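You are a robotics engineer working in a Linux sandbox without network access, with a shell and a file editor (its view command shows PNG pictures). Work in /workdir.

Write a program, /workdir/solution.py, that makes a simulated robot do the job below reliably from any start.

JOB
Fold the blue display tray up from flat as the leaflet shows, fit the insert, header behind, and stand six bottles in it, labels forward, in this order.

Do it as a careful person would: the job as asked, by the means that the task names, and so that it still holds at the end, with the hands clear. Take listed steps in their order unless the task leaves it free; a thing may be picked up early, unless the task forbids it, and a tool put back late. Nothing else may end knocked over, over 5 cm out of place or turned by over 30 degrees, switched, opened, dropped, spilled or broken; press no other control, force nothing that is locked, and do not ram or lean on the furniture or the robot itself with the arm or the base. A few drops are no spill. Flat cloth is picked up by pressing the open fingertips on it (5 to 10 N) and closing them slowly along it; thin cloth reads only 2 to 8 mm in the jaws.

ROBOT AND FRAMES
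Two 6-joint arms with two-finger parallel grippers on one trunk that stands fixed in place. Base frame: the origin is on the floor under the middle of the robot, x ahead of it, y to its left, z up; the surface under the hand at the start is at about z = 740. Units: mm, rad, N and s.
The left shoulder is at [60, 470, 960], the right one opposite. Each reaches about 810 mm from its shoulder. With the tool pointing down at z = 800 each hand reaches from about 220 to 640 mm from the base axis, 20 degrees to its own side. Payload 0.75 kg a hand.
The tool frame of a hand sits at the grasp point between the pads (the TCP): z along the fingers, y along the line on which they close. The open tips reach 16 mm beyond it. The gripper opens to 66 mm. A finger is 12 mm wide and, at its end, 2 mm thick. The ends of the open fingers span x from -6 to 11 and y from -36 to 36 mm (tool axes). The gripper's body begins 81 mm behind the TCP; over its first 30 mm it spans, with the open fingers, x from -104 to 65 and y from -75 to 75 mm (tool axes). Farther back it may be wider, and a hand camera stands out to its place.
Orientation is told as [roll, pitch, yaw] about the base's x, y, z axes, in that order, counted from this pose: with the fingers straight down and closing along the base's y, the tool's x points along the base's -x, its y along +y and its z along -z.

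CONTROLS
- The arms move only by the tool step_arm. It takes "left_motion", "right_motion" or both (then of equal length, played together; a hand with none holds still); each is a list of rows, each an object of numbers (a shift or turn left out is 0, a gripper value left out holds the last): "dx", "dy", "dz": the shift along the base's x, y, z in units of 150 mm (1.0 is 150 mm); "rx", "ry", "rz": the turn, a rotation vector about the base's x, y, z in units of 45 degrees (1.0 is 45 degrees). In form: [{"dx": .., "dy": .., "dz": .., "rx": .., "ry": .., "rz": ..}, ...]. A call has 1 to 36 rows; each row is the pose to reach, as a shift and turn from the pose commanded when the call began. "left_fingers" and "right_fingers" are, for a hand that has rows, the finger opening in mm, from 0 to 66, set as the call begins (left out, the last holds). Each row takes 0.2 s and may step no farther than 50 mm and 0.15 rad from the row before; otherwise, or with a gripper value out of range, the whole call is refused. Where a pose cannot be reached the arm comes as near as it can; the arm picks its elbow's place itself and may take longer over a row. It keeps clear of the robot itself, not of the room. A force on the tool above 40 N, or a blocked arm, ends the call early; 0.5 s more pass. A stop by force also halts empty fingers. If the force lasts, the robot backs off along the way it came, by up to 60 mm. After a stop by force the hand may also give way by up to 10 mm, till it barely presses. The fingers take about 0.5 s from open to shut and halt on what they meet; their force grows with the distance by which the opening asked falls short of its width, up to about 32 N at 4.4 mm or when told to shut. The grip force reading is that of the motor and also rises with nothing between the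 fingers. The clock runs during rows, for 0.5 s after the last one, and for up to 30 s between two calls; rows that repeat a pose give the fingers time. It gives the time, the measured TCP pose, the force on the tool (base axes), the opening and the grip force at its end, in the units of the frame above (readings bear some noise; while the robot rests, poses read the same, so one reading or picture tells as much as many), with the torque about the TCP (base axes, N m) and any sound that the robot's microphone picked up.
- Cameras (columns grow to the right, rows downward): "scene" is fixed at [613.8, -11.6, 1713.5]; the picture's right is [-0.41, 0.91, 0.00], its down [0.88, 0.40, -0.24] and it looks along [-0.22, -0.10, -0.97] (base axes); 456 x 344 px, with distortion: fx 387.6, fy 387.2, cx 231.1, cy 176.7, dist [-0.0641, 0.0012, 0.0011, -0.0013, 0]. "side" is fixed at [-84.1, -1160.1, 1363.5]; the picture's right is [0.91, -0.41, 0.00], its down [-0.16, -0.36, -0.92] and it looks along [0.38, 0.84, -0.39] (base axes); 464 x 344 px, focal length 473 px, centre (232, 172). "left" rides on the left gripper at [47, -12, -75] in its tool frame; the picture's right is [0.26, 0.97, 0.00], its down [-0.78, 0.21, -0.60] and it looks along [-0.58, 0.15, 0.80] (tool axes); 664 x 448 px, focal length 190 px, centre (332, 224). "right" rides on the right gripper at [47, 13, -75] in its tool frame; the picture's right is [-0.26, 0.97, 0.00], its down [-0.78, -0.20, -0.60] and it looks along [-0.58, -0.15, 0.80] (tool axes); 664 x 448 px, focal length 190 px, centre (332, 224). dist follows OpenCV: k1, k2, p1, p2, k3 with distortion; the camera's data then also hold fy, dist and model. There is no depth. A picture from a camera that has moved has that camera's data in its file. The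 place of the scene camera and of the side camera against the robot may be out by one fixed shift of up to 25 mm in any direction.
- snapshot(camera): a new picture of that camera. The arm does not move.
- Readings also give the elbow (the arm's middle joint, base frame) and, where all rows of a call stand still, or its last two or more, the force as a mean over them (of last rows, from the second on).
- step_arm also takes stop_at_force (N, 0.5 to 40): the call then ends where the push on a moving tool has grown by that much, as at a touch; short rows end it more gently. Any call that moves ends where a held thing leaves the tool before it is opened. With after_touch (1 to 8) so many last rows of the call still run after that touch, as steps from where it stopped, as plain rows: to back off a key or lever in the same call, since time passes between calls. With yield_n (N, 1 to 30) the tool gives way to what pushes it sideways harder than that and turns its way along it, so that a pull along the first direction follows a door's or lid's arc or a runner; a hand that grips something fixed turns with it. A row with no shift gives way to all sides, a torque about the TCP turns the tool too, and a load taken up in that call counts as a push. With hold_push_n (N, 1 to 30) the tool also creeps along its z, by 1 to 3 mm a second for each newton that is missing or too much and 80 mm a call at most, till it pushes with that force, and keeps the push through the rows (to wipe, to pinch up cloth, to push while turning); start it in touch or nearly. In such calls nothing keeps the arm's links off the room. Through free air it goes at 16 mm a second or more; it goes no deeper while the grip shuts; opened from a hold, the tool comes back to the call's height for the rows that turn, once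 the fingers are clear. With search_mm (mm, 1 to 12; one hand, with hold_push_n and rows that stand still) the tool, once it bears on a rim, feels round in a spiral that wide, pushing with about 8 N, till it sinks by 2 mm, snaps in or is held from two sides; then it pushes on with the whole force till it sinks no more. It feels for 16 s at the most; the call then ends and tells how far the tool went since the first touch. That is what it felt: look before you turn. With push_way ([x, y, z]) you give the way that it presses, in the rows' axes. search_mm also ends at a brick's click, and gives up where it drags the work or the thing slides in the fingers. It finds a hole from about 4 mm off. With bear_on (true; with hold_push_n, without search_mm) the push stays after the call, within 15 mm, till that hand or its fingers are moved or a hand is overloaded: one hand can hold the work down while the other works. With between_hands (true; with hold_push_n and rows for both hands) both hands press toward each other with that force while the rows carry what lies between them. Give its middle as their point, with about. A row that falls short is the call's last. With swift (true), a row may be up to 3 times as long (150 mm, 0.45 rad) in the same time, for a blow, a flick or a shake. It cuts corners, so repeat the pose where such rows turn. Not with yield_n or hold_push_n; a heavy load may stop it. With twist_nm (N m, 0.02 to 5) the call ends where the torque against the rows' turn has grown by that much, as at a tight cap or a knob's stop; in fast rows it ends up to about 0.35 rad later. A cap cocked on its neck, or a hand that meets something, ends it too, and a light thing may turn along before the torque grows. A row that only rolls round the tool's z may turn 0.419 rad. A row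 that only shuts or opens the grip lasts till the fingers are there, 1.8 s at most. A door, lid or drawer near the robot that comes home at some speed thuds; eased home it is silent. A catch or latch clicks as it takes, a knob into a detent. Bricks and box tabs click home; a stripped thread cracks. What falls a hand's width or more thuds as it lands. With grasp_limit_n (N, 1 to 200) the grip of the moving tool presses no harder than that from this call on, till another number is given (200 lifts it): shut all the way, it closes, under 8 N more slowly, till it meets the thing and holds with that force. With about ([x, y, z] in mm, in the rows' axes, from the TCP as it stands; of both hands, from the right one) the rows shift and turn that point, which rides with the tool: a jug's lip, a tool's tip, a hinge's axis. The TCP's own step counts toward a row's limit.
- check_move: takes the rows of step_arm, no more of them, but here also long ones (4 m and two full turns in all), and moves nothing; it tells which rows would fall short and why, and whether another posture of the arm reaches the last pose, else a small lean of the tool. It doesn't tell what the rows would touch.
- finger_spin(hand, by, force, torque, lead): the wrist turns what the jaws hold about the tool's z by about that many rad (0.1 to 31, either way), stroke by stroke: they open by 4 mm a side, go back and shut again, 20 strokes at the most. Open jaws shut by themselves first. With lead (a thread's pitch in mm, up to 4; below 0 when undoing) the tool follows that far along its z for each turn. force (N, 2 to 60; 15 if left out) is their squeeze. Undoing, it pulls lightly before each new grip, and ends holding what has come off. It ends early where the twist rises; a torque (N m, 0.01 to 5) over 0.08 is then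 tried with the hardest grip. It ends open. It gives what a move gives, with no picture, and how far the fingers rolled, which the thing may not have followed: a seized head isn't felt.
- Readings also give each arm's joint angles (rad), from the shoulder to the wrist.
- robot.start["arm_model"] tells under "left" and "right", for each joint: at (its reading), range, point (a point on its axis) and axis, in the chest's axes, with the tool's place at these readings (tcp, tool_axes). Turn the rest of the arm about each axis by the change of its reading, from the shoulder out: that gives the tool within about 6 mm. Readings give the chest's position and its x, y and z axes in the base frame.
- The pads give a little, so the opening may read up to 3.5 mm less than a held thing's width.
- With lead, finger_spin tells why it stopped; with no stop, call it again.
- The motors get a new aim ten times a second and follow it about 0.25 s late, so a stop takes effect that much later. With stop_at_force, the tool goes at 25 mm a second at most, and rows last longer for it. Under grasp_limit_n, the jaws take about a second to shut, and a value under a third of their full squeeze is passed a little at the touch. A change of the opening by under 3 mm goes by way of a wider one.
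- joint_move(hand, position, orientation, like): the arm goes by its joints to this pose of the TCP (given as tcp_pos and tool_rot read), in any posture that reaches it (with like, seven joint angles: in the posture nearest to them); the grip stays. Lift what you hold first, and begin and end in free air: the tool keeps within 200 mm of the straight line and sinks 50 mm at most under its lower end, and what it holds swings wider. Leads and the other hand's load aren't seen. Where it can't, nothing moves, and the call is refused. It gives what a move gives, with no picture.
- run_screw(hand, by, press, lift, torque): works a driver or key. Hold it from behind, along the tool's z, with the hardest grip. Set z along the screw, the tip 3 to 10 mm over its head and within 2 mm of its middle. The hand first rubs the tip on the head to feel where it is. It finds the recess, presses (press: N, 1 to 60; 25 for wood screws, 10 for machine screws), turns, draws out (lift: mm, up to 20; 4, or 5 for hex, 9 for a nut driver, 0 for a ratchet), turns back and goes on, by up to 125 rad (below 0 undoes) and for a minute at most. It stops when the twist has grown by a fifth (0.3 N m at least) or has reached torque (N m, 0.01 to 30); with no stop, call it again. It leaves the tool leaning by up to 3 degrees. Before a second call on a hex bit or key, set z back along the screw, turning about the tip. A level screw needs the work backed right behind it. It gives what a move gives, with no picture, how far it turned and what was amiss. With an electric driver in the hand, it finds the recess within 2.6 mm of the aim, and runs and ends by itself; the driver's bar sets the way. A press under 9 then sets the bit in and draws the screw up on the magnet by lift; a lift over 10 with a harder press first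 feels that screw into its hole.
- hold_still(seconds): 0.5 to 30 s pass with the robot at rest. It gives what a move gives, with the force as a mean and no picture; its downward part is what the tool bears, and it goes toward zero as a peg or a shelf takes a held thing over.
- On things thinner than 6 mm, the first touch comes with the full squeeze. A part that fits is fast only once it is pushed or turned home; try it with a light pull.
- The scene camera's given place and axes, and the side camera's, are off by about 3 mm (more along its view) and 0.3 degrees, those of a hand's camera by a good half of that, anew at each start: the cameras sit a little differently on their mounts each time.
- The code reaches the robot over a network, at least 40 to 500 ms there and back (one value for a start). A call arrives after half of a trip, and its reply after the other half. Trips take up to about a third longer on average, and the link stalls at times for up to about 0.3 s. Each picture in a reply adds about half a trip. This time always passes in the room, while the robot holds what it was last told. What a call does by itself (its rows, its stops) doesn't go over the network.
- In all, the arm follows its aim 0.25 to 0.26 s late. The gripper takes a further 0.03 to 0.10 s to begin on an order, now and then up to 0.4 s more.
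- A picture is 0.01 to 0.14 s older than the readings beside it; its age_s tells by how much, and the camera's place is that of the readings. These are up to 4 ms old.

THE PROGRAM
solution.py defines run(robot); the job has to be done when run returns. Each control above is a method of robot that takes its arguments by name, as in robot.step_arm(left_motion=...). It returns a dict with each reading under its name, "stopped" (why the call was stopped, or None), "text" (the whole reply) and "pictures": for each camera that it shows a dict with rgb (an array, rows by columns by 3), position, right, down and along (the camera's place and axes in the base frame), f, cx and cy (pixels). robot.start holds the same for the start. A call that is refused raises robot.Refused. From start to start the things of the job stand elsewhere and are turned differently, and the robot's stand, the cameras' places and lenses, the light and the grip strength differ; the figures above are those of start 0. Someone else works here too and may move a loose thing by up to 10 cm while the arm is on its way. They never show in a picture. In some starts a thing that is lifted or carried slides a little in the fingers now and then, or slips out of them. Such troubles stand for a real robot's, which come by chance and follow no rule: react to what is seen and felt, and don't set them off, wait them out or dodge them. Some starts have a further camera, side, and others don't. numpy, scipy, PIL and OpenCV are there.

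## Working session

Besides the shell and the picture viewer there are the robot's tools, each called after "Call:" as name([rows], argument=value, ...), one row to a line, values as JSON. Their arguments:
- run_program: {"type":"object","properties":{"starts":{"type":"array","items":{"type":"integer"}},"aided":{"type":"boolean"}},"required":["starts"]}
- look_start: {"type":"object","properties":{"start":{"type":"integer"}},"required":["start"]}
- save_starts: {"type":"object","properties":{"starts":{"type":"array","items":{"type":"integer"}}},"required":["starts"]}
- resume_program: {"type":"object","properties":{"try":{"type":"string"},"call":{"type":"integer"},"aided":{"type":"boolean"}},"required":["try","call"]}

Start 0 reads:
time: 0.0
left_tcp_pos: [331.3, 121.6, 981.0]
left_tool_rot: [0.018, 0.012, -0.003]
left_ft_force: [-0.1, -0.7, 0.5]
left_ft_torque: [0.02, 0.02, 0.0]
left_width: 66.0
left_finger_force: 0.0
left_joint angles: [0.908, 0.314, 0.0, 1.412, 0.0, 1.438, 0.904]
left_elbow: [153.0, 349.1, 1228.4]
right_tcp_pos: [375.8, -181.6, 1004.9]
right_tool_rot: [-0.014, 0.016, 0.002]
right_ft_force: [-0.5, 0.0, -0.4]
right_ft_torque: [0.04, -0.01, -0.02]
right_width: 65.9
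right_finger_force: 0.0
right_joint angles: [0.74, 0.257, 0.0, 1.415, 0.0, 1.492, 0.737]
right_elbow: [158.7, -381.1, 1235.4]
chest position: [0.1, -0.1, 960.2]
chest axes: [[1.0, -0.0004, 0.0], [0.0004, 1.0, 0.0], [0.0, 0.0, 1.0]]
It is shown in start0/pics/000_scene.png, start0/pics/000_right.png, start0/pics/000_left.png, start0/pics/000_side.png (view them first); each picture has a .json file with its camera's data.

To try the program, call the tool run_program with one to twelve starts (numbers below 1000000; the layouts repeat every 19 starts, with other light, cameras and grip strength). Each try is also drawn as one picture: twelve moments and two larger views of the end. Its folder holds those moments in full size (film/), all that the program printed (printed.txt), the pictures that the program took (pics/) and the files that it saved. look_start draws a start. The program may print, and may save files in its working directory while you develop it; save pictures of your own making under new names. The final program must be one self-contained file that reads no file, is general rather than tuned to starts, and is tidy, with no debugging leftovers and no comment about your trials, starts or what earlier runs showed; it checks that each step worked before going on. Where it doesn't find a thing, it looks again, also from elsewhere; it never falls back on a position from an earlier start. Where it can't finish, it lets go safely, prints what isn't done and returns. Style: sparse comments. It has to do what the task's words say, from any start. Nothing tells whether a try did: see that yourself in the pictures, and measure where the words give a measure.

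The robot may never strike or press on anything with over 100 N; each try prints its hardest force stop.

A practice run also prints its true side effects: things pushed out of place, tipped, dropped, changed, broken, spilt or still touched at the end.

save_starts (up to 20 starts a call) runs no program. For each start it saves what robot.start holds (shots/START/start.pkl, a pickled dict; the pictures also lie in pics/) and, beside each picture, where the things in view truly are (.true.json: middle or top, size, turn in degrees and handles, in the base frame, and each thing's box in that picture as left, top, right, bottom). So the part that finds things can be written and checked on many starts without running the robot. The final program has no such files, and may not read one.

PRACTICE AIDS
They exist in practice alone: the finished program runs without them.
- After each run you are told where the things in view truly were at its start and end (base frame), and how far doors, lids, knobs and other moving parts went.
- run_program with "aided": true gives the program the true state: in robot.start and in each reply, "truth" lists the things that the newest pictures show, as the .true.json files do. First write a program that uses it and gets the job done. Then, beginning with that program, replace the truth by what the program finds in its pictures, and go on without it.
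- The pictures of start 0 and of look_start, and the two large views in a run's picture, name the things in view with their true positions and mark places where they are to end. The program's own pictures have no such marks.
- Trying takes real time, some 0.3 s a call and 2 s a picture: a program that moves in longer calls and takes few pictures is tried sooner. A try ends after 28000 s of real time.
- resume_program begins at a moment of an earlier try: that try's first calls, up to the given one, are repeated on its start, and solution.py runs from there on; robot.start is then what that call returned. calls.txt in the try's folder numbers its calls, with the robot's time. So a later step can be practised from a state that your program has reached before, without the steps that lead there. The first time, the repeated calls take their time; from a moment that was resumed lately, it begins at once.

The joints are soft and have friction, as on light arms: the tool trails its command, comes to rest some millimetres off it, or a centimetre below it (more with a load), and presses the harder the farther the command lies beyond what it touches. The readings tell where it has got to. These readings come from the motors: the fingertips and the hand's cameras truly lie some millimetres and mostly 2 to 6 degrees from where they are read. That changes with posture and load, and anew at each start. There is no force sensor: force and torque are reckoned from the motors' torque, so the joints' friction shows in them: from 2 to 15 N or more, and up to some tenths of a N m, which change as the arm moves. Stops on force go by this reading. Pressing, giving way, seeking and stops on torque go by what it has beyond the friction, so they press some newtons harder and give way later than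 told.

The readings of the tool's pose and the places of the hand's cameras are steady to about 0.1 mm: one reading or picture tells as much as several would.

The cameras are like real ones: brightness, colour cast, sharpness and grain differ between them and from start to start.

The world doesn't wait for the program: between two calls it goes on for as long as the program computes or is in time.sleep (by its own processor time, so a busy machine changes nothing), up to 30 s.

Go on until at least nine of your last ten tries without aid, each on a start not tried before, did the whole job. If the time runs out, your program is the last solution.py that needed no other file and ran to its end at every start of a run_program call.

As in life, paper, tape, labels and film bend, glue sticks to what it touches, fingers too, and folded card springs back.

```bash
cd /workdir; ls -laR . | head -50; cat start0/pics/*.json; nproc; free -g; python3 -c "import numpy, scipy, cv2, PIL, sys; print(sys.version, numpy.__version__, scipy.__version__, cv2.__version__)"
```

```text
.:
total 16
drwxr-xr-x  4 agent agent 4096 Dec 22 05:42 .
drwxr-xr-x 22 root  root  4096 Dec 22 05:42 ..
drwxr-xr-x  2 agent agent 4096 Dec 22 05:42 pics
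drwxr-xr-x  3 agent agent 4096 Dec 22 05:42 start0

./pics:
total 8
drwxr-xr-x 2 agent agent 4096 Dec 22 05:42 .
drwxr-xr-x 4 agent agent 4096 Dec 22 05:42 ..

./start0:
total 12
drwxr-xr-x 3 agent agent 4096 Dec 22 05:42 .
drwxr-xr-x 4 agent agent 4096 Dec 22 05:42 ..
drwxr-xr-x 2 agent agent 4096 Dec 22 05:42 pics

./start0/pics:
total 1232
drwxr-xr-x 2 agent agent   4096 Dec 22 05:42 .
drwxr-xr-x 3 agent agent   4096 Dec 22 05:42 ..
-rw-r--r-- 1 agent agent    196 Jan  1  1970 000_left.json
-rw-r--r-- 1 agent agent 386119 Jan  1  1970 000_left.png
-rw-r--r-- 1 agent agent    199 Jan  1  1970 000_right.json
-rw-r--r-- 1 agent agent 376645 Jan  1  1970 000_right.png
-rw-r--r-- 1 agent agent    274 Jan  1  1970 000_scene.json
-rw-r--r-- 1 agent agent 227598 Jan  1  1970 000_scene.png
-rw-r--r-- 1 agent agent    197 Jan  1  1970 000_side.json
-rw-r--r-- 1 agent agent 240708 Jan  1  1970 000_side.png
{"position": [284.6, 107.7, 1055.6], "right": [-0.2519, 0.9676, 0.0184], "down": [0.7839, 0.1929, 0.5901], "along": [0.5674, 0.1631, -0.8071], "f": 190.0, "cx": 332.0, "cy": 224.0, "age_s": 0.024}{"position": [330.7, -167.7, 1082.9], "right": [0.2544, 0.9669, -0.0196], "down": [0.7851, -0.1947, 0.5879], "along": [0.5647, -0.1649, -0.8087], "f": 190.0, "cx": 332.0, "cy": 224.0, "age_s": 0.033}{"position": [613.8, -11.6, 1713.5], "right": [-0.4147, 0.9099, 0.0], "down": [0.8827, 0.4023, -0.2428], "along": [-0.221, -0.1007, -0.9701], "f": 387.6, "cx": 231.1, "cy": 176.7, "fy": 387.2, "dist": [-0.0641, 0.0012, 0.0011, -0.0013, 0], "model": "radial", "age_s": 0.048}{"position": [-84.1, -1160.1, 1363.5], "right": [0.9103, -0.414, 0.0], "down": [-0.1628, -0.3579, -0.9195], "along": [0.3807, 0.8369, -0.3932], "f": 472.6, "cx": 232.0, "cy": 172.0, "age_s": 0.021}2
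               total        used        free      shared  buff/cache   available
Mem:               3           0           3           0           0           3
Swap:              0           0           0
3.13.15 (main, Aug  5 2026, 12:25:43) [GCC 15.3.0] 2.3.5 1.16.1 4.12.0
```

View /workdir/start0/pics/000_scene.png

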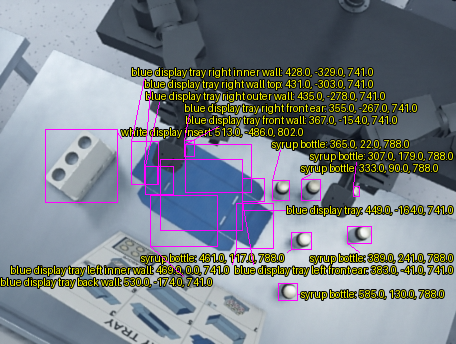

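View /workdir/start0/pics/000_right.png

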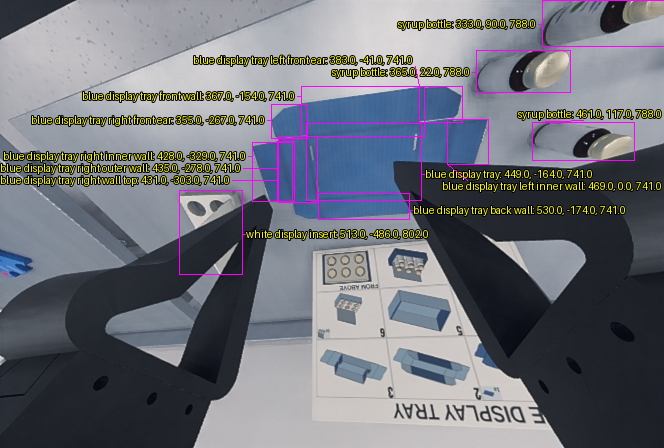

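View /workdir/start0/pics/000_left.png

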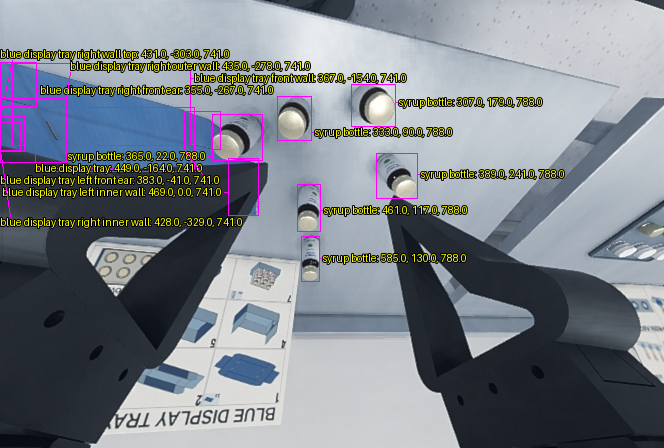

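View /workdir/start0/pics/000_side.png

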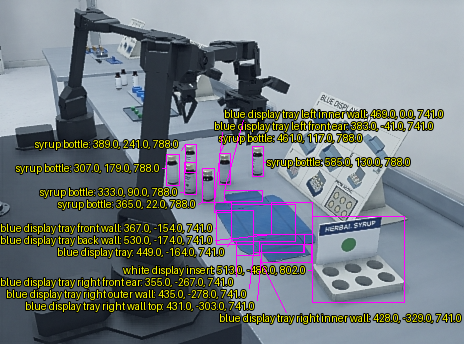

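Call:
save_starts(starts=[0,1,2,3,4,5,6,7,8,9,10,11,12,13,14,15,16,17,18])

```text
shots/0: start.pkl, pics/000_scene.true.json, pics/000_right.true.json, pics/000_left.true.json, pics/000_side.true.json
shots/1: start.pkl, pics/000_scene.true.json, pics/000_right.true.json, pics/000_left.true.json, pics/000_side.true.json
shots/2: start.pkl, pics/000_scene.true.json, pics/000_right.true.json, pics/000_left.true.json, pics/000_side.true.json
shots/3: start.pkl, pics/000_scene.true.json, pics/000_right.true.json, pics/000_left.true.json, pics/000_side.true.json
shots/4: start.pkl, pics/000_scene.true.json, pics/000_right.true.json, pics/000_left.true.json, pics/000_side.true.json
shots/5: start.pkl, pics/000_scene.true.json, pics/000_right.true.json, pics/000_left.true.json, pics/000_side.true.json
shots/6: start.pkl, pics/000_scene.true.json, pics/000_right.true.json, pics/000_left.true.json, pics/000_side.true.json
shots/7: start.pkl, pics/000_scene.true.json, pics/000_right.true.json, pics/000_left.true.json, pics/000_side.true.json
shots/8: start.pkl, pics/000_scene.true.json, pics/000_right.true.json, pics/000_left.true.json, pics/000_side.true.json
shots/9: start.pkl, pics/000_scene.true.json, pics/000_right.true.json, pics/000_left.true.json, pics/000_side.true.json
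shots/10: start.pkl, pics/000_scene.true.json, pics/000_right.true.json, pics/000_left.true.json, pics/000_side.true.json
shots/11: start.pkl, pics/000_scene.true.json, pics/000_right.true.json, pics/000_left.true.json, pics/000_side.true.json
shots/12: start.pkl, pics/000_scene.true.json, pics/000_right.true.json, pics/000_left.true.json, pics/000_side.true.json
shots/13: start.pkl, pics/000_scene.true.json, pics/000_right.true.json, pics/000_left.true.json, pics/000_side.true.json
shots/14: start.pkl, pics/000_scene.true.json, pics/000_right.true.json, pics/000_left.true.json, pics/000_side.true.json
shots/15: start.pkl, pics/000_scene.true.json, pics/000_right.true.json, pics/000_left.true.json, pics/000_side.true.json
shots/16: start.pkl, pics/000_scene.true.json, pics/000_right.true.json, pics/000_left.true.json, pics/000_side.true.json
shots/17: start.pkl, pics/000_scene.true.json, pics/000_right.true.json, pics/000_left.true.json, pics/000_side.true.json
shots/18: start.pkl, pics/000_scene.true.json, pics/000_right.true.json, pics/000_left.true.json, pics/000_side.true.json
```

```bash
cd /workdir; ls -la shots/0 shots/0/pics; cat shots/0/pics/000_scene.true.json; echo; cat shots/0/pics/000_side.true.json; echo; python3 -c "
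import pickle
s=pickle.load(open('shots/0/start.pkl','rb'))
for k,v in s.items():
    if k=='pictures':
        for c,p in v.items():
            print(c,{a:(b.shape if a=='rgb' else b) for a,b in p.items()})
    else: print(k,repr(v))
"
```

```text
shots/0:
total 2688
drwxr-xr-x  3 agent agent    4096 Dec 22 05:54 .
drwxr-xr-x 21 agent agent    4096 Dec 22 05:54 ..
drwxr-xr-x  2 agent agent    4096 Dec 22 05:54 pics
-rw-r--r--  1 agent agent 2739383 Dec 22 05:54 start.pkl

shots/0/pics:
total 1168
drwxr-xr-x 2 agent agent   4096 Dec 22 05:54 .
drwxr-xr-x 3 agent agent   4096 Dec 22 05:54 ..
-rw-r--r-- 1 agent agent    196 Jan  1  1970 000_left.json
-rw-r--r-- 1 agent agent 368023 Jan  1  1970 000_left.png
-rw-r--r-- 1 agent agent   3288 Jan  1  1970 000_left.true.json
-rw-r--r-- 1 agent agent    199 Jan  1  1970 000_right.json
-rw-r--r-- 1 agent agent 360579 Jan  1  1970 000_right.png
-rw-r--r-- 1 agent agent   3271 Jan  1  1970 000_right.true.json
-rw-r--r-- 1 agent agent    274 Jan  1  1970 000_scene.json
-rw-r--r-- 1 agent agent 203978 Jan  1  1970 000_scene.png
-rw-r--r-- 1 agent agent   3364 Jan  1  1970 000_scene.true.json
-rw-r--r-- 1 agent agent    197 Jan  1  1970 000_side.json
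-rw-r--r-- 1 agent agent 217005 Jan  1  1970 000_side.png
-rw-r--r-- 1 agent agent   3365 Jan  1  1970 000_side.true.json
{"time_s": 0.0, "things": [{"name": "blue display tray", "centre": [449.0, -164.0, 741.0], "size": [181.0, 117.0, 2.0], "yaw": -97.0, "tilt": 0, "foot_top_z": [740.0, 742.0], "box": [160, 159, 242, 230]}, {"name": "white display insert", "centre": [513.0, -486.0, 802.0], "size": [166.0, 111.0, 125.0], "yaw": -10.0, "tilt": 0, "foot_top_z": [740.0, 865.0], "box": [45, 129, 117, 202]}, {"name": "syrup bottle", "centre": [333.0, 90.0, 788.0], "size": [35.0, 35.0, 96.0], "yaw": -47.0, "tilt": 0, "foot_top_z": [740.0, 836.0], "box": [301, 179, 320, 200]}, {"name": "syrup bottle", "centre": [307.0, 179.0, 788.0], "size": [35.0, 35.0, 96.0], "yaw": -117.0, "tilt": 0, "foot_top_z": [740.0, 836.0], "box": [353, 186, 359, 196]}, {"name": "syrup bottle", "centre": [365.0, 22.0, 788.0], "size": [35.0, 35.0, 96.0], "yaw": -98.0, "tilt": 0, "foot_top_z": [740.0, 836.0], "box": [272, 180, 289, 200]}, {"name": "syrup bottle", "centre": [389.0, 241.0, 788.0], "size": [35.0, 35.0, 96.0], "yaw": -47.0, "tilt": 0, "foot_top_z": [740.0, 836.0], "box": [347, 226, 371, 243]}, {"name": "syrup bottle", "centre": [461.0, 117.0, 788.0], "size": [35.0, 35.0, 96.0], "yaw": -118.0, "tilt": 0, "foot_top_z": [740.0, 836.0], "box": [291, 232, 311, 249]}, {"name": "syrup bottle", "centre": [585.0, 130.0, 788.0], "size": [35.0, 35.0, 96.0], "yaw": -80.0, "tilt": 0, "foot_top_z": [740.0, 836.0], "box": [278, 283, 297, 300]}, {"name": "blue display tray front wall", "centre": [367.0, -154.0, 741.0], "moves": "turns", "axis": [0.12, 0.99, 0.0], "pivot": [391.0, -157.0, 741.0], "now": -0.0, "shut_open": [90.0, 0.0], "box": [185, 144, 251, 192]}, {"name": "blue display tray right front ear",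 "centre": [355.0, -267.0, 741.0], "handles": [[356.0, -289.0, 741.0]], "moves": "turns", "axis": [-0.99, 0.12, 0.0], "pivot": [356.0, -242.0, 741.0], "now": -0.0, "shut_open": [90.0, 0.0], "box": [184, 140, 194, 156]}, {"name": "blue display tray right outer wall", "centre": [435.0, -278.0, 741.0], "moves": "turns", "axis": [-0.99, 0.12, 0.0], "pivot": [438.0, -254.0, 741.0], "now": 0.0, "shut_open": [90.0, 0.0], "box": [145, 166, 173, 194]}, {"name": "blue display tray right wall top", "centre": [431.0, -303.0, 741.0], "moves": "turns", "axis": [-0.99, 0.12, 0.0], "pivot": [432.0, -301.0, 741.0], "now": -0.0, "shut_open": [90.0, 0.0], "box": [144, 166, 157, 184]}, {"name": "blue display tray left front ear", "centre": [383.0, -41.0, 741.0], "handles": [[389.0, -21.0, 741.0]], "moves": "turns", "axis": [0.99, -0.12, 0.0], "pivot": [378.0, -66.0, 741.0], "now": -0.0, "shut_open": [90.0, 0.0], "box": [242, 178, 264, 201]}, {"name": "blue display tray left inner wall", "centre": [469.0, 0.0, 741.0], "handles": [[471.0, 16.0, 741.0]], "moves": "turns", "axis": [0.99, -0.12, 0.0], "pivot": [466.0, -23.0, 741.0], "now": -0.0, "shut_open": [90.0, 0.0], "box": [236, 203, 273, 248]}, {"name": "blue display tray right inner wall", "centre": [428.0, -329.0, 741.0], "handles": [[426.0, -344.0, 741.0]], "moves": "turns", "axis": [-0.99, 0.12, 0.0], "pivot": [431.0, -306.0, 741.0], "now": -0.0, "shut_open": [90.0, 0.0], "box": [131, 141, 158, 184]}, {"name": "blue display tray back wall", "centre": [530.0, -174.0, 741.0], "moves": "turns", "axis": [-0.12, -0.99, 0.0], "pivot": [507.0, -171.0, 741.0], "now": -0.0, "shut_open": [90.0, 0.0], "box": [150, 195, 217, 246]}]}
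{"time_s": 0.0, "things": [{"name": "blue display tray", "centre": [449.0, -164.0, 741.0], "size": [181.0, 117.0, 2.0], "yaw": -97.0, "tilt": 0, "foot_top_z": [740.0, 742.0], "box": [231, 204, 295, 241]}, {"name": "white display insert", "centre": [513.0, -486.0, 802.0], "size": [166.0, 111.0, 125.0], "yaw": -10.0, "tilt": 0, "foot_top_z": [740.0, 865.0], "box": [312, 216, 404, 302]}, {"name": "syrup bottle", "centre": [333.0, 90.0, 788.0], "size": [35.0, 35.0, 96.0], "yaw": -47.0, "tilt": 0, "foot_top_z": [740.0, 836.0], "box": [184, 162, 196, 194]}, {"name": "syrup bottle", "centre": [307.0, 179.0, 788.0], "size": [35.0, 35.0, 96.0], "yaw": -117.0, "tilt": 0, "foot_top_z": [740.0, 836.0], "box": [166, 154, 179, 185]}, {"name": "syrup bottle", "centre": [365.0, 22.0, 788.0], "size": [35.0, 35.0, 96.0], "yaw": -98.0, "tilt": 0, "foot_top_z": [740.0, 836.0], "box": [202, 168, 214, 202]}, {"name": "syrup bottle", "centre": [389.0, 241.0, 788.0], "size": [35.0, 35.0, 96.0], "yaw": -47.0, "tilt": 0, "foot_top_z": [740.0, 836.0], "box": [185, 144, 196, 172]}, {"name": "syrup bottle", "centre": [461.0, 117.0, 788.0], "size": [35.0, 35.0, 96.0], "yaw": -118.0, "tilt": 0, "foot_top_z": [740.0, 836.0], "box": [219, 153, 230, 184]}, {"name": "syrup bottle", "centre": [585.0, 130.0, 788.0], "size": [35.0, 35.0, 96.0], "yaw": -80.0, "tilt": 0, "foot_top_z": [740.0, 836.0], "box": [252, 146, 263, 176]}, {"name": "blue display tray front wall", "centre": [367.0, -154.0, 741.0], "moves": "turns", "axis": [0.12, 0.99, 0.0], "pivot": [391.0, -157.0, 741.0], "now": -0.0, "shut_open": [90.0, 0.0], "box": [216, 210, 253, 244]}, {"name": "blue display tray right front ear", "centre": [355.0, -267.0, 741.0], "handles": [[356.0, -289.0, 741.0]], "moves": "turns", "axis": [-0.99, 0.12, 0.0], "pivot":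 [356.0, -242.0, 741.0], "now": -0.0, "shut_open": [90.0, 0.0], "box": [236, 241, 259, 255]}, {"name": "blue display tray right outer wall", "centre": [435.0, -278.0, 741.0], "moves": "turns", "axis": [-0.99, 0.12, 0.0], "pivot": [438.0, -254.0, 741.0], "now": 0.0, "shut_open": [90.0, 0.0], "box": [253, 234, 304, 252]}, {"name": "blue display tray right wall top", "centre": [431.0, -303.0, 741.0], "moves": "turns", "axis": [-0.99, 0.12, 0.0], "pivot": [432.0, -301.0, 741.0], "now": -0.0, "shut_open": [90.0, 0.0], "box": [261, 244, 303, 252]}, {"name": "blue display tray left front ear", "centre": [383.0, -41.0, 741.0], "handles": [[389.0, -21.0, 741.0]], "moves": "turns", "axis": [0.99, -0.12, 0.0], "pivot": [378.0, -66.0, 741.0], "now": -0.0, "shut_open": [90.0, 0.0], "box": [214, 202, 231, 212]}, {"name": "blue display tray left inner wall", "centre": [469.0, 0.0, 741.0], "handles": [[471.0, 16.0, 741.0]], "moves": "turns", "axis": [0.99, -0.12, 0.0], "pivot": [466.0, -23.0, 741.0], "now": -0.0, "shut_open": [90.0, 0.0], "box": [224, 190, 262, 201]}, {"name": "blue display tray right inner wall", "centre": [428.0, -329.0, 741.0], "handles": [[426.0, -344.0, 741.0]], "moves": "turns", "axis": [-0.99, 0.12, 0.0], "pivot": [431.0, -306.0, 741.0], "now": -0.0, "shut_open": [90.0, 0.0], "box": [261, 244, 311, 262]}, {"name": "blue display tray back wall", "centre": [530.0, -174.0, 741.0], "moves": "turns", "axis": [-0.12, -0.99, 0.0], "pivot": [507.0, -171.0, 741.0], "now": -0.0, "shut_open": [90.0, 0.0], "box": [271, 202, 312, 234]}]}
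stopped None
text 'time: 0.0\nleft_tcp_pos: [331.3, 121.6, 981.0]\nleft_tool_rot: [0.018, 0.012, -0.003]\nleft_ft_force: [-0.1, -0.7, 0.5]\nleft_ft_torque: [0.02, 0.02, 0.0]\nleft_width: 66.0\nleft_finger_force: 0.0\nleft_joint angles: [0.908, 0.314, 0.0, 1.412, 0.0, 1.438, 0.904]\nleft_elbow: [153.0, 349.1, 1228.4]\nright_tcp_pos: [375.8, -181.6, 1004.9]\nright_tool_rot: [-0.014, 0.016, 0.002]\nright_ft_force: [-0.5, 0.0, -0.4]\nright_ft_torque: [0.04, -0.01, -0.02]\nright_width: 65.9\nright_finger_force: 0.0\nright_joint angles: [0.74, 0.257, 0.0, 1.415, 0.0, 1.492, 0.737]\nright_elbow: [158.7, -381.1, 1235.4]\nchest position: [0.1, -0.1, 960.2]\nchest axes: [[1.0, -0.0004, 0.0], [0.0004, 1.0, 0.0], [0.0, 0.0, 1.0]]'
time 0.0
left_tcp_pos [331.3, 121.6, 981.0]
left_tool_rot [0.018, 0.012, -0.003]
left_ft_force [-0.1, -0.7, 0.5]
left_ft_torque [0.02, 0.02, 0.0]
left_width 66.0
left_finger_force 0.0
left_joint angles [0.908, 0.314, 0.0, 1.412, 0.0, 1.438, 0.904]
left_elbow [153.0, 349.1, 1228.4]
right_tcp_pos [375.8, -181.6, 1004.9]
right_tool_rot [-0.014, 0.016, 0.002]
right_ft_force [-0.5, 0.0, -0.4]
right_ft_torque [0.04, -0.01, -0.02]
right_width 65.9
right_finger_force 0.0
right_joint angles [0.74, 0.257, 0.0, 1.415, 0.0, 1.492, 0.737]
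right_elbow [158.7, -381.1, 1235.4]
chest position [0.1, -0.1, 960.2]
chest axes [[1.0, -0.0004, 0.0], [0.0004, 1.0, 0.0], [0.0, 0.0, 1.0]]
scene {'position': array([ 613.8,  -11.6, 1713.5]), 'right': array([-0.4147,  0.9099,  0.    ]), 'down': array([ 0.8827,  0.4023, -0.2428]), 'along': array([-0.221 , -0.1007, -0.9701]), 'f': 387.6, 'cx': 231.1, 'cy': 176.7, 'fy': 387.2, 'dist': array([-0.0641,  0.0012,  0.0011, -0.0013,  0.    ]), 'model': 'radial', 'age_s': 0.048, 'rgb': (344, 456, 3)}
right {'position': array([ 330.7, -167.7, 1082.9]), 'right': array([ 0.2544,  0.9669, -0.0196]), 'down': array([ 0.7851, -0.1947,  0.5879]), 'along': array([ 0.5647, -0.1649, -0.8087]), 'f': 190.0, 'cx': 332.0, 'cy': 224.0, 'age_s': 0.033, 'rgb': (448, 664, 3)}
left {'position': array([ 284.6,  107.7, 1055.6]), 'right': array([-0.2519,  0.9676,  0.0184]), 'down': array([0.7839, 0.1929, 0.5901]), 'along': array([ 0.5674,  0.1631, -0.8071]), 'f': 190.0, 'cx': 332.0, 'cy': 224.0, 'age_s': 0.024, 'rgb': (448, 664, 3)}
side {'position': array([  -84.1, -1160.1,  1363.5]), 'right': array([ 0.9103, -0.414 ,  0.    ]), 'down': array([-0.1628, -0.3579, -0.9195]), 'along': array([ 0.3807,  0.8369, -0.3932]), 'f': 472.6, 'cx': 232.0, 'cy': 172.0, 'age_s': 0.021, 'rgb': (344, 464, 3)}
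arm_model {'left': {'at': [0.90844, 0.31416, 0.0, 1.4111, 0.00017, 1.43833, 0.9046], 'range': [[-3.05433, 3.05433], [-1.81514, 1.22173], [0.0, 0.0], [0.03491, 3.10669], [-3.05433, 3.05433], [-1.8326, 2.19911], [-3.05433, 3.05433]], 'point': [[60.0, 470.0, -48.1], [60.0, 470.0, 0.0], [60.0, 470.0, 0.0], [151.8, 352.2, 266.9], [273.4, 196.4, 236.1], [334.1, 118.5, 220.8], [332.7, 120.3, 116.0]], 'axis': [[0.0, 0.0, -1.0], [0.7885, 0.615, 0.0], [0.0, 0.0, 0.0], [0.7885, 0.615, 0.0], [-0.6077, 0.7792, 0.1539], [0.7885, 0.615, -0.0002], [0.0136, -0.0172, 0.9998]], 'slides': [False, False, False, False, False, False, False], 'tcp': [331.5, 121.9, 21.1], 'tool_axes': [[-0.9999, 0.0028, 0.0129], [0.0031, 0.9998, 0.0172], [-0.0129, 0.0172, -0.9998]]}, 'right': {'at': [0.74054, 0.25656, 0.0, 1.41546, 0.0, 1.49173, 0.73688], 'range': [[-3.05433, 3.05433], [-1.81514, 1.22173], [0.0, 0.0], [0.03491, 3.10669], [-3.05433, 3.05433], [-1.8326, 2.19911], [-3.05433, 3.05433]], 'point': [[60.0, -470.0, -48.0], [60.0, -470.0, 0.0], [60.0, -470.0, 0.0], [158.7, -379.8, 275.1], [305.6, -245.6, 254.9], [379.0, -178.4, 244.8], [377.3, -180.0, 140.0]], 'axis': [[0.0, 0.0, 1.0], [-0.6746, 0.7382, 0.0], [0.0, 0.0, 0.0], [-0.6746, 0.7382, 0.0], [0.7344, 0.6712, -0.101], [-0.6746, 0.7382, 0.0001], [-0.0163, -0.0148, -0.9998]], 'slides': [False, False, False, False, False, False, False], 'tcp': [375.8, -181.4, 45.1], 'tool_axes': [[-0.9999, -0.0027, 0.0156], [-0.003, 0.9999, -0.0148], [-0.0155, -0.0148, -0.9998]]}}
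```

```bash
cd /workdir; cat > summ.py <<'E'
import json,pickle,glob
for s in range(19):
    st=pickle.load(open(f'shots/{s}/start.pkl','rb'))
    th={}
    bott=set()
    for f in glob.glob(f'shots/{s}/pics/*.true.json'):
        for t in json.load(open(f))['things']:
            if t['name']=='syrup bottle': bott.add((tuple(t['centre']),t['yaw'],tuple(t['size'])))
            else: th[t['name']]=t
    print(s,list(st['pictures']),st['left_tcp_pos'],st['right_tcp_pos'], st['chest position'])
    for n in ['blue display tray','white display insert']:
        t=th.get(n); print('   ',n,t and (t['centre'],t['size'],t['yaw'],t['foot_top_z']))
    print('   ',[(b[0][:2],b[1]) for b in sorted(bott)], {b[2] for b in bott})
    print('   ',[n for n in th if 'display' not in n], len(th))
    p=st['pictures']['scene']; print('   ',p['position'],p['along'],p['f'],p['rgb'].shape, st['pictures']['left']['f'], st['pictures']['left']['rgb'].shape)
E
python3 summ.py
python3 -c "
from PIL import Image
import glob
for cam in ['scene','side','left','right']:
    ims=[]
    for s in range(19):
        try: ims.append(Image.open(f'shots/{s}/pics/000_{cam}.png').convert('RGB'))
        except: pass
    w,h=ims[0].size
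    M=Image.new('RGB',(w*4,h*5))
    for i,im in enumerate(ims): M.paste(im,((i%4)*w,(i//4)*h))
    M.save(f'pics/all_{cam}.png')
"
```

```text
0 ['scene', 'right', 'left', 'side'] [331.3, 121.6, 981.0] [375.8, -181.6, 1004.9] [0.1, -0.1, 960.2]
    blue display tray ([449.0, -164.0, 741.0], [181.0, 117.0, 2.0], -97.0, [740.0, 742.0])
    white display insert ([513.0, -486.0, 802.0], [166.0, 111.0, 125.0], -10.0, [740.0, 865.0])
    [((307.0, 179.0), -117.0), ((333.0, 90.0), -47.0), ((365.0, 22.0), -98.0), ((389.0, 241.0), -47.0), ((461.0, 117.0), -118.0), ((585.0, 130.0), -80.0)] {(35.0, 35.0, 96.0)}
    [] 10
    [ 613.8  -11.6 1713.5] [-0.221  -0.1007 -0.9701] 387.6 (344, 456, 3) 190.0 (448, 664, 3)
1 ['scene', 'right', 'left', 'side'] [328.1, 131.8, 1009.7] [335.0, -108.6, 1008.5] [0.0, 0.0, 960.1]
    blue display tray ([447.0, -122.0, 741.0], [181.0, 117.0, 2.0], -140.0, [740.0, 742.0])
    white display insert ([419.0, -531.0, 802.0], [166.0, 111.0, 125.0], -169.0, [740.0, 865.0])
    [((283.0, 243.0), 30.0), ((362.0, 156.0), -33.0), ((390.0, 253.0), -1.0), ((553.0, 294.0), -173.0), ((575.0, 79.0), -123.0), ((585.0, 173.0), -69.0)] {(35.0, 35.0, 96.0)}
    [] 10
    [ 186.5 -435.8 1774.4] [ 0.1614  0.3124 -0.9361] 287.9 (344, 456, 3) 190.0 (448, 664, 3)
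2 ['scene', 'right', 'left', 'side'] [284.0, 55.5, 1057.9] [384.6, -316.9, 1003.9] [0.1, -0.0, 960.1]
    blue display tray ([374.0, -244.0, 741.0], [181.0, 117.0, 2.0], -88.0, [740.0, 742.0])
    white display insert ([387.0, -652.0, 802.0], [166.0, 111.0, 125.0], 35.0, [740.0, 865.0])
    [((276.0, 55.0), -134.0), ((293.0, -35.0), -30.0), ((382.0, 131.0), -2.0), ((383.0, 18.0), -87.0), ((479.0, 1.0), -113.0), ((587.0, 28.0), -153.0)] {(35.0, 35.0, 96.0)}
    [] 10
    [  95.9 -453.3 1756.1] [ 0.2233  0.2207 -0.9494] 325.0 (344, 456, 3) 190.0 (448, 664, 3)
3 ['scene', 'right', 'left', 'side'] [338.0, 246.3, 1030.1] [281.2, -62.6, 1025.4] [-0.2, -0.0, 960.1]
    blue display tray ([487.0, -71.0, 741.0], [181.0, 117.0, 2.0], -87.0, [740.0, 742.0])
    white display insert ([516.0, -433.0, 802.0], [166.0, 111.0, 125.0], 2.0, [740.0, 865.0])
    [((324.0, 217.0), -32.0), ((357.0, 319.0), 163.0), ((388.0, 225.0), -173.0), ((515.0, 201.0), -149.0), ((532.0, 288.0), 38.0), ((580.0, 168.0), -96.0)] {(35.0, 35.0, 96.0)}
    [] 10
    [ 165.8   73.2 1749. ] [ 0.2174 -0.0209 -0.9759] 312.9 (344, 456, 3) 190.0 (448, 664, 3)
4 ['scene', 'right', 'left', 'side'] [303.6, 181.9, 1067.6] [344.0, -72.6, 996.9] [-0.1, -0.0, 959.9]
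    blue display tray ([424.0, -107.0, 741.0], [181.0, 117.0, 2.0], -84.0, [740.0, 742.0])
    white display insert ([396.0, -412.0, 802.0], [166.0, 111.0, 125.0], 28.0, [740.0, 865.0])
    [((298.0, 174.0), -61.0), ((318.0, 247.0), -152.0), ((381.0, 287.0), 0.0), ((439.0, 161.0), -57.0), ((611.0, 195.0), -169.0), ((623.0, 112.0), -94.0)] {(35.0, 35.0, 96.0)}
    [] 10
    [ 578.   -82.7 1770.9] [-0.2316 -0.0139 -0.9727] 356.3 (344, 456, 3) 190.0 (448, 664, 3)
5 ['scene', 'right', 'left', 'side'] [389.9, 306.6, 1023.4] [344.2, -74.7, 1016.5] [0.2, -0.1, 960.0]
    blue display tray ([429.0, -68.0, 741.0], [181.0, 117.0, 2.0], 117.0, [740.0, 742.0])
    white display insert ([364.0, -347.0, 802.0], [166.0, 111.0, 125.0], 59.0, [740.0, 865.0])
    [((329.0, 148.0), -84.0), ((331.0, 258.0), -9.0), ((412.0, 170.0), -115.0), ((426.0, 268.0), -26.0), ((526.0, 172.0), -162.0), ((616.0, 200.0), -29.0)] {(35.0, 35.0, 96.0)}
    [] 10
    [ 196.1 -165.6 1731.7] [ 0.1972  0.1421 -0.97  ] 354.6 (344, 456, 3) 190.0 (448, 664, 3)
6 ['scene', 'right', 'left', 'side'] [269.3, 107.0, 1069.1] [324.3, -138.8, 1015.9] [0.0, -0.1, 960.0]
    blue display tray ([395.0, -131.0, 741.0], [181.0, 117.0, 2.0], -122.0, [740.0, 742.0])
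    white display insert ([357.0, -467.0, 802.0], [166.0, 111.0, 125.0], 94.0, [740.0, 865.0])
    [((231.0, 97.0), -177.0), ((311.0, 117.0), -64.0), ((349.0, 200.0), 14.0), ((372.0, 114.0), -106.0), ((476.0, 243.0), 151.0), ((485.0, 79.0), -55.0)] {(35.0, 35.0, 96.0)}
    [] 10
    [ 540.4 -224.3 1763.2] [-0.2794  0.1237 -0.9522] 365.4 (344, 456, 3) 190.0 (448, 664, 3)
7 ['scene', 'right', 'left', 'side'] [340.5, 242.8, 1066.2] [335.3, -107.9, 1036.8] [0.2, 0.0, 960.1]
    blue display tray ([372.0, -79.0, 741.0], [181.0, 117.0, 2.0], -107.0, [740.0, 742.0])
    white display insert ([363.0, -361.0, 802.0], [166.0, 111.0, 125.0], -154.0, [740.0, 865.0])
    [((276.0, 135.0), -48.0), ((309.0, 347.0), -106.0), ((322.0, 219.0), -23.0), ((407.0, 328.0), -1.0), ((444.0, 239.0), 156.0), ((490.0, 148.0), 137.0)] {(35.0, 35.0, 96.0)}
    [] 10
    [   7.7   10.  1694.2] [ 0.3568 -0.061  -0.9322] 364.5 (344, 456, 3) 190.0 (448, 664, 3)
8 ['scene', 'right', 'left', 'side'] [367.3, 199.0, 1036.8] [337.2, -101.7, 981.1] [0.1, 0.1, 960.0]
    blue display tray ([431.0, -119.0, 741.0], [181.0, 117.0, 2.0], -96.0, [740.0, 742.0])
    white display insert ([450.0, -433.0, 802.0], [166.0, 111.0, 125.0], -112.0, [740.0, 865.0])
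    [((298.0, 90.0), -77.0), ((361.0, 284.0), -139.0), ((366.0, 184.0), -61.0), ((434.0, 257.0), -177.0), ((527.0, 156.0), -150.0), ((602.0, 107.0), -98.0)] {(35.0, 35.0, 96.0)}
    [] 10
    [ 271.9   52.5 1745.9] [ 0.1606 -0.1155 -0.9802] 291.1 (344, 456, 3) 190.0 (448, 664, 3)
9 ['scene', 'right', 'left', 'side'] [314.3, 163.9, 1067.9] [333.8, -112.4, 974.1] [0.2, -0.0, 960.1]
    blue display tray ([464.0, -137.0, 741.0], [181.0, 117.0, 2.0], 100.0, [740.0, 742.0])
    white display insert ([409.0, -452.0, 802.0], [166.0, 111.0, 125.0], 20.0, [740.0, 865.0])
    [((289.0, 51.0), -54.0), ((310.0, 119.0), -128.0), ((423.0, 120.0), -135.0), ((444.0, 247.0), -160.0), ((509.0, 225.0), -147.0), ((554.0, 95.0), -118.0)] {(35.0, 35.0, 96.0)}
    [] 10
    [ 571.4 -141.1 1741.7] [-0.2652  0.0143 -0.9641] 347.1 (344, 456, 3) 190.0 (448, 664, 3)
10 ['scene', 'right', 'left', 'side'] [394.4, 230.7, 970.2] [343.0, -78.3, 967.6] [-0.1, -0.0, 959.7]
    blue display tray ([438.0, -109.0, 741.0], [181.0, 117.0, 2.0], -111.0, [740.0, 742.0])
    white display insert ([441.0, -447.0, 802.0], [166.0, 111.0, 125.0], -150.0, [740.0, 865.0])
    [((292.0, 138.0), -22.0), ((350.0, 244.0), -131.0), ((388.0, 167.0), -113.0), ((418.0, 264.0), 3.0), ((521.0, 235.0), -43.0), ((565.0, 117.0), -139.0)] {(35.0, 35.0, 96.0)}
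    [] 10
    [ 187.8 -116.1 1785.1] [ 0.1303 -0.0086 -0.9914] 380.4 (344, 456, 3) 190.0 (448, 664, 3)
11 ['scene', 'right', 'left', 'side'] [310.7, 170.3, 1063.7] [344.6, -72.7, 1018.9] [-0.0, -0.0, 960.0]
    blue display tray ([449.0, -71.0, 741.0], [181.0, 117.0, 2.0], 74.0, [740.0, 742.0])
    white display insert ([485.0, -386.0, 802.0], [166.0, 111.0, 125.0], -136.0, [740.0, 865.0])
    [((330.0, 117.0), -176.0), ((332.0, 179.0), 122.0), ((396.0, 172.0), -13.0), ((465.0, 308.0), -105.0), ((544.0, 257.0), 164.0), ((565.0, 154.0), 177.0)] {(35.0, 35.0, 96.0)}
    [] 10
    [ 597.9 -221.3 2100.5] [-0.1964  0.1757 -0.9646] 432.2 (344, 456, 3) 190.0 (448, 664, 3)
12 ['scene', 'right', 'left', 'side'] [277.7, 80.2, 1048.0] [436.0, -224.5, 968.9] [0.1, 0.1, 959.9]
    blue display tray ([460.0, -162.0, 741.0], [181.0, 117.0, 2.0], -126.0, [740.0, 742.0])
    white display insert ([427.0, -621.0, 802.0], [166.0, 111.0, 125.0], 96.0, [740.0, 865.0])
    [((319.0, -29.0), -25.0), ((340.0, 86.0), -7.0), ((409.0, 151.0), 80.0), ((452.0, 78.0), -89.0), ((485.0, 181.0), 11.0), ((535.0, 68.0), -117.0)] {(35.0, 35.0, 96.0)}
    [] 10
    [ 150.6 -186.6 1784.9] [ 0.1627 -0.0435 -0.9857] 368.4 (344, 456, 3) 190.0 (448, 664, 3)
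13 ['scene', 'right', 'left', 'side'] [378.8, 175.0, 982.4] [333.8, -115.3, 1039.8] [0.1, -0.0, 959.9]
    blue display tray ([417.0, -132.0, 741.0], [181.0, 117.0, 2.0], 124.0, [740.0, 742.0])
    white display insert ([397.0, -450.0, 802.0], [166.0, 111.0, 125.0], 60.0, [740.0, 865.0])
    [((310.0, 175.0), 131.0), ((379.0, 272.0), -171.0), ((381.0, 111.0), -40.0), ((404.0, 191.0), -156.0), ((519.0, 83.0), -57.0), ((523.0, 191.0), -95.0)] {(35.0, 35.0, 96.0)}
    [] 10
    [ 566.9 -283.2 1747.6] [-0.2414  0.205  -0.9485] 347.6 (344, 456, 3) 190.0 (448, 664, 3)
14 ['scene', 'right', 'left', 'side'] [393.2, 245.6, 1009.3] [340.2, -88.1, 1002.2] [0.1, -0.0, 959.9]
    blue display tray ([439.0, -56.0, 741.0], [181.0, 117.0, 2.0], -115.0, [740.0, 742.0])
    white display insert ([540.0, -396.0, 802.0], [166.0, 111.0, 125.0], 130.0, [740.0, 865.0])
    [((290.0, 155.0), -66.0), ((350.0, 264.0), 179.0), ((352.0, 103.0), -77.0), ((412.0, 233.0), 1.0), ((597.0, 103.0), -80.0), ((634.0, 232.0), 172.0)] {(35.0, 35.0, 96.0)}
    [] 10
    [ 237.5  209.8 1728.7] [ 0.1895 -0.2083 -0.9595] 273.9 (344, 456, 3) 190.0 (448, 664, 3)
15 ['scene', 'right', 'left', 'side'] [344.4, 77.1, 1015.9] [349.7, -229.7, 1054.4] [0.0, -0.1, 960.0]
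    blue display tray ([452.0, -167.0, 741.0], [181.0, 117.0, 2.0], -81.0, [740.0, 742.0])
    white display insert ([442.0, -568.0, 802.0], [166.0, 111.0, 125.0], -62.0, [740.0, 865.0])
    [((297.0, -21.0), -52.0), ((320.0, 59.0), -122.0), ((408.0, 118.0), -137.0), ((443.0, 51.0), -88.0), ((456.0, 192.0), 18.0), ((620.0, 109.0), -168.0)] {(35.0, 35.0, 96.0)}
    [] 10
    [ 220.4  -29.3 1773.1] [ 0.2016 -0.0836 -0.9759] 291.1 (344, 456, 3) 190.0 (448, 664, 3)
16 ['scene', 'right', 'left', 'side'] [415.6, 324.5, 1049.2] [398.3, -118.9, 964.9] [-0.2, -0.0, 959.9]
    blue display tray ([386.0, -89.0, 741.0], [181.0, 117.0, 2.0], -63.0, [740.0, 742.0])
    white display insert ([519.0, -393.0, 802.0], [166.0, 111.0, 125.0], 1.0, [740.0, 865.0])
    [((281.0, 299.0), 177.0), ((334.0, 193.0), -135.0), ((401.0, 314.0), 137.0), ((402.0, 213.0), -86.0), ((507.0, 274.0), -151.0), ((514.0, 203.0), -143.0)] {(35.0, 35.0, 96.0)}
    [] 10
    [ 247.9   90.4 1743.6] [ 0.1958 -0.0637 -0.9786] 276.7 (344, 456, 3) 190.0 (448, 664, 3)
17 ['scene', 'right', 'left', 'side'] [355.6, 220.3, 1070.7] [385.4, -157.9, 969.7] [0.1, 0.1, 960.2]
    blue display tray ([403.0, -126.0, 741.0], [181.0, 117.0, 2.0], 127.0, [740.0, 742.0])
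    white display insert ([406.0, -449.0, 802.0], [166.0, 111.0, 125.0], 14.0, [740.0, 865.0])
    [((302.0, 221.0), 63.0), ((373.0, 231.0), -30.0), ((396.0, 151.0), -152.0), ((503.0, 106.0), -24.0), ((514.0, 171.0), -166.0), ((591.0, 171.0), -86.0)] {(35.0, 35.0, 96.0)}
    [] 10
    [ 144.3   55.1 1679.7] [ 0.2992 -0.1339 -0.9447] 353.5 (344, 456, 3) 190.0 (448, 664, 3)
18 ['scene', 'right', 'left', 'side'] [356.3, 219.5, 1040.3] [344.6, -68.4, 966.3] [0.1, -0.1, 959.8]
    blue display tray ([463.0, -83.0, 741.0], [181.0, 117.0, 2.0], -119.0, [740.0, 742.0])
    white display insert ([674.0, -340.0, 802.0], [166.0, 111.0, 125.0], 25.0, [740.0, 865.0])
    [((336.0, 218.0), 42.0), ((390.0, 133.0), -84.0), ((464.0, 224.0), -104.0), ((467.0, 339.0), -17.0), ((569.0, 216.0), -150.0), ((593.0, 327.0), 50.0)] {(35.0, 35.0, 96.0)}
    [] 10
    [ 336.6  156.4 1734.8] [ 0.1553 -0.1074 -0.982 ] 314.4 (344, 456, 3) 190.0 (448, 664, 3)
```

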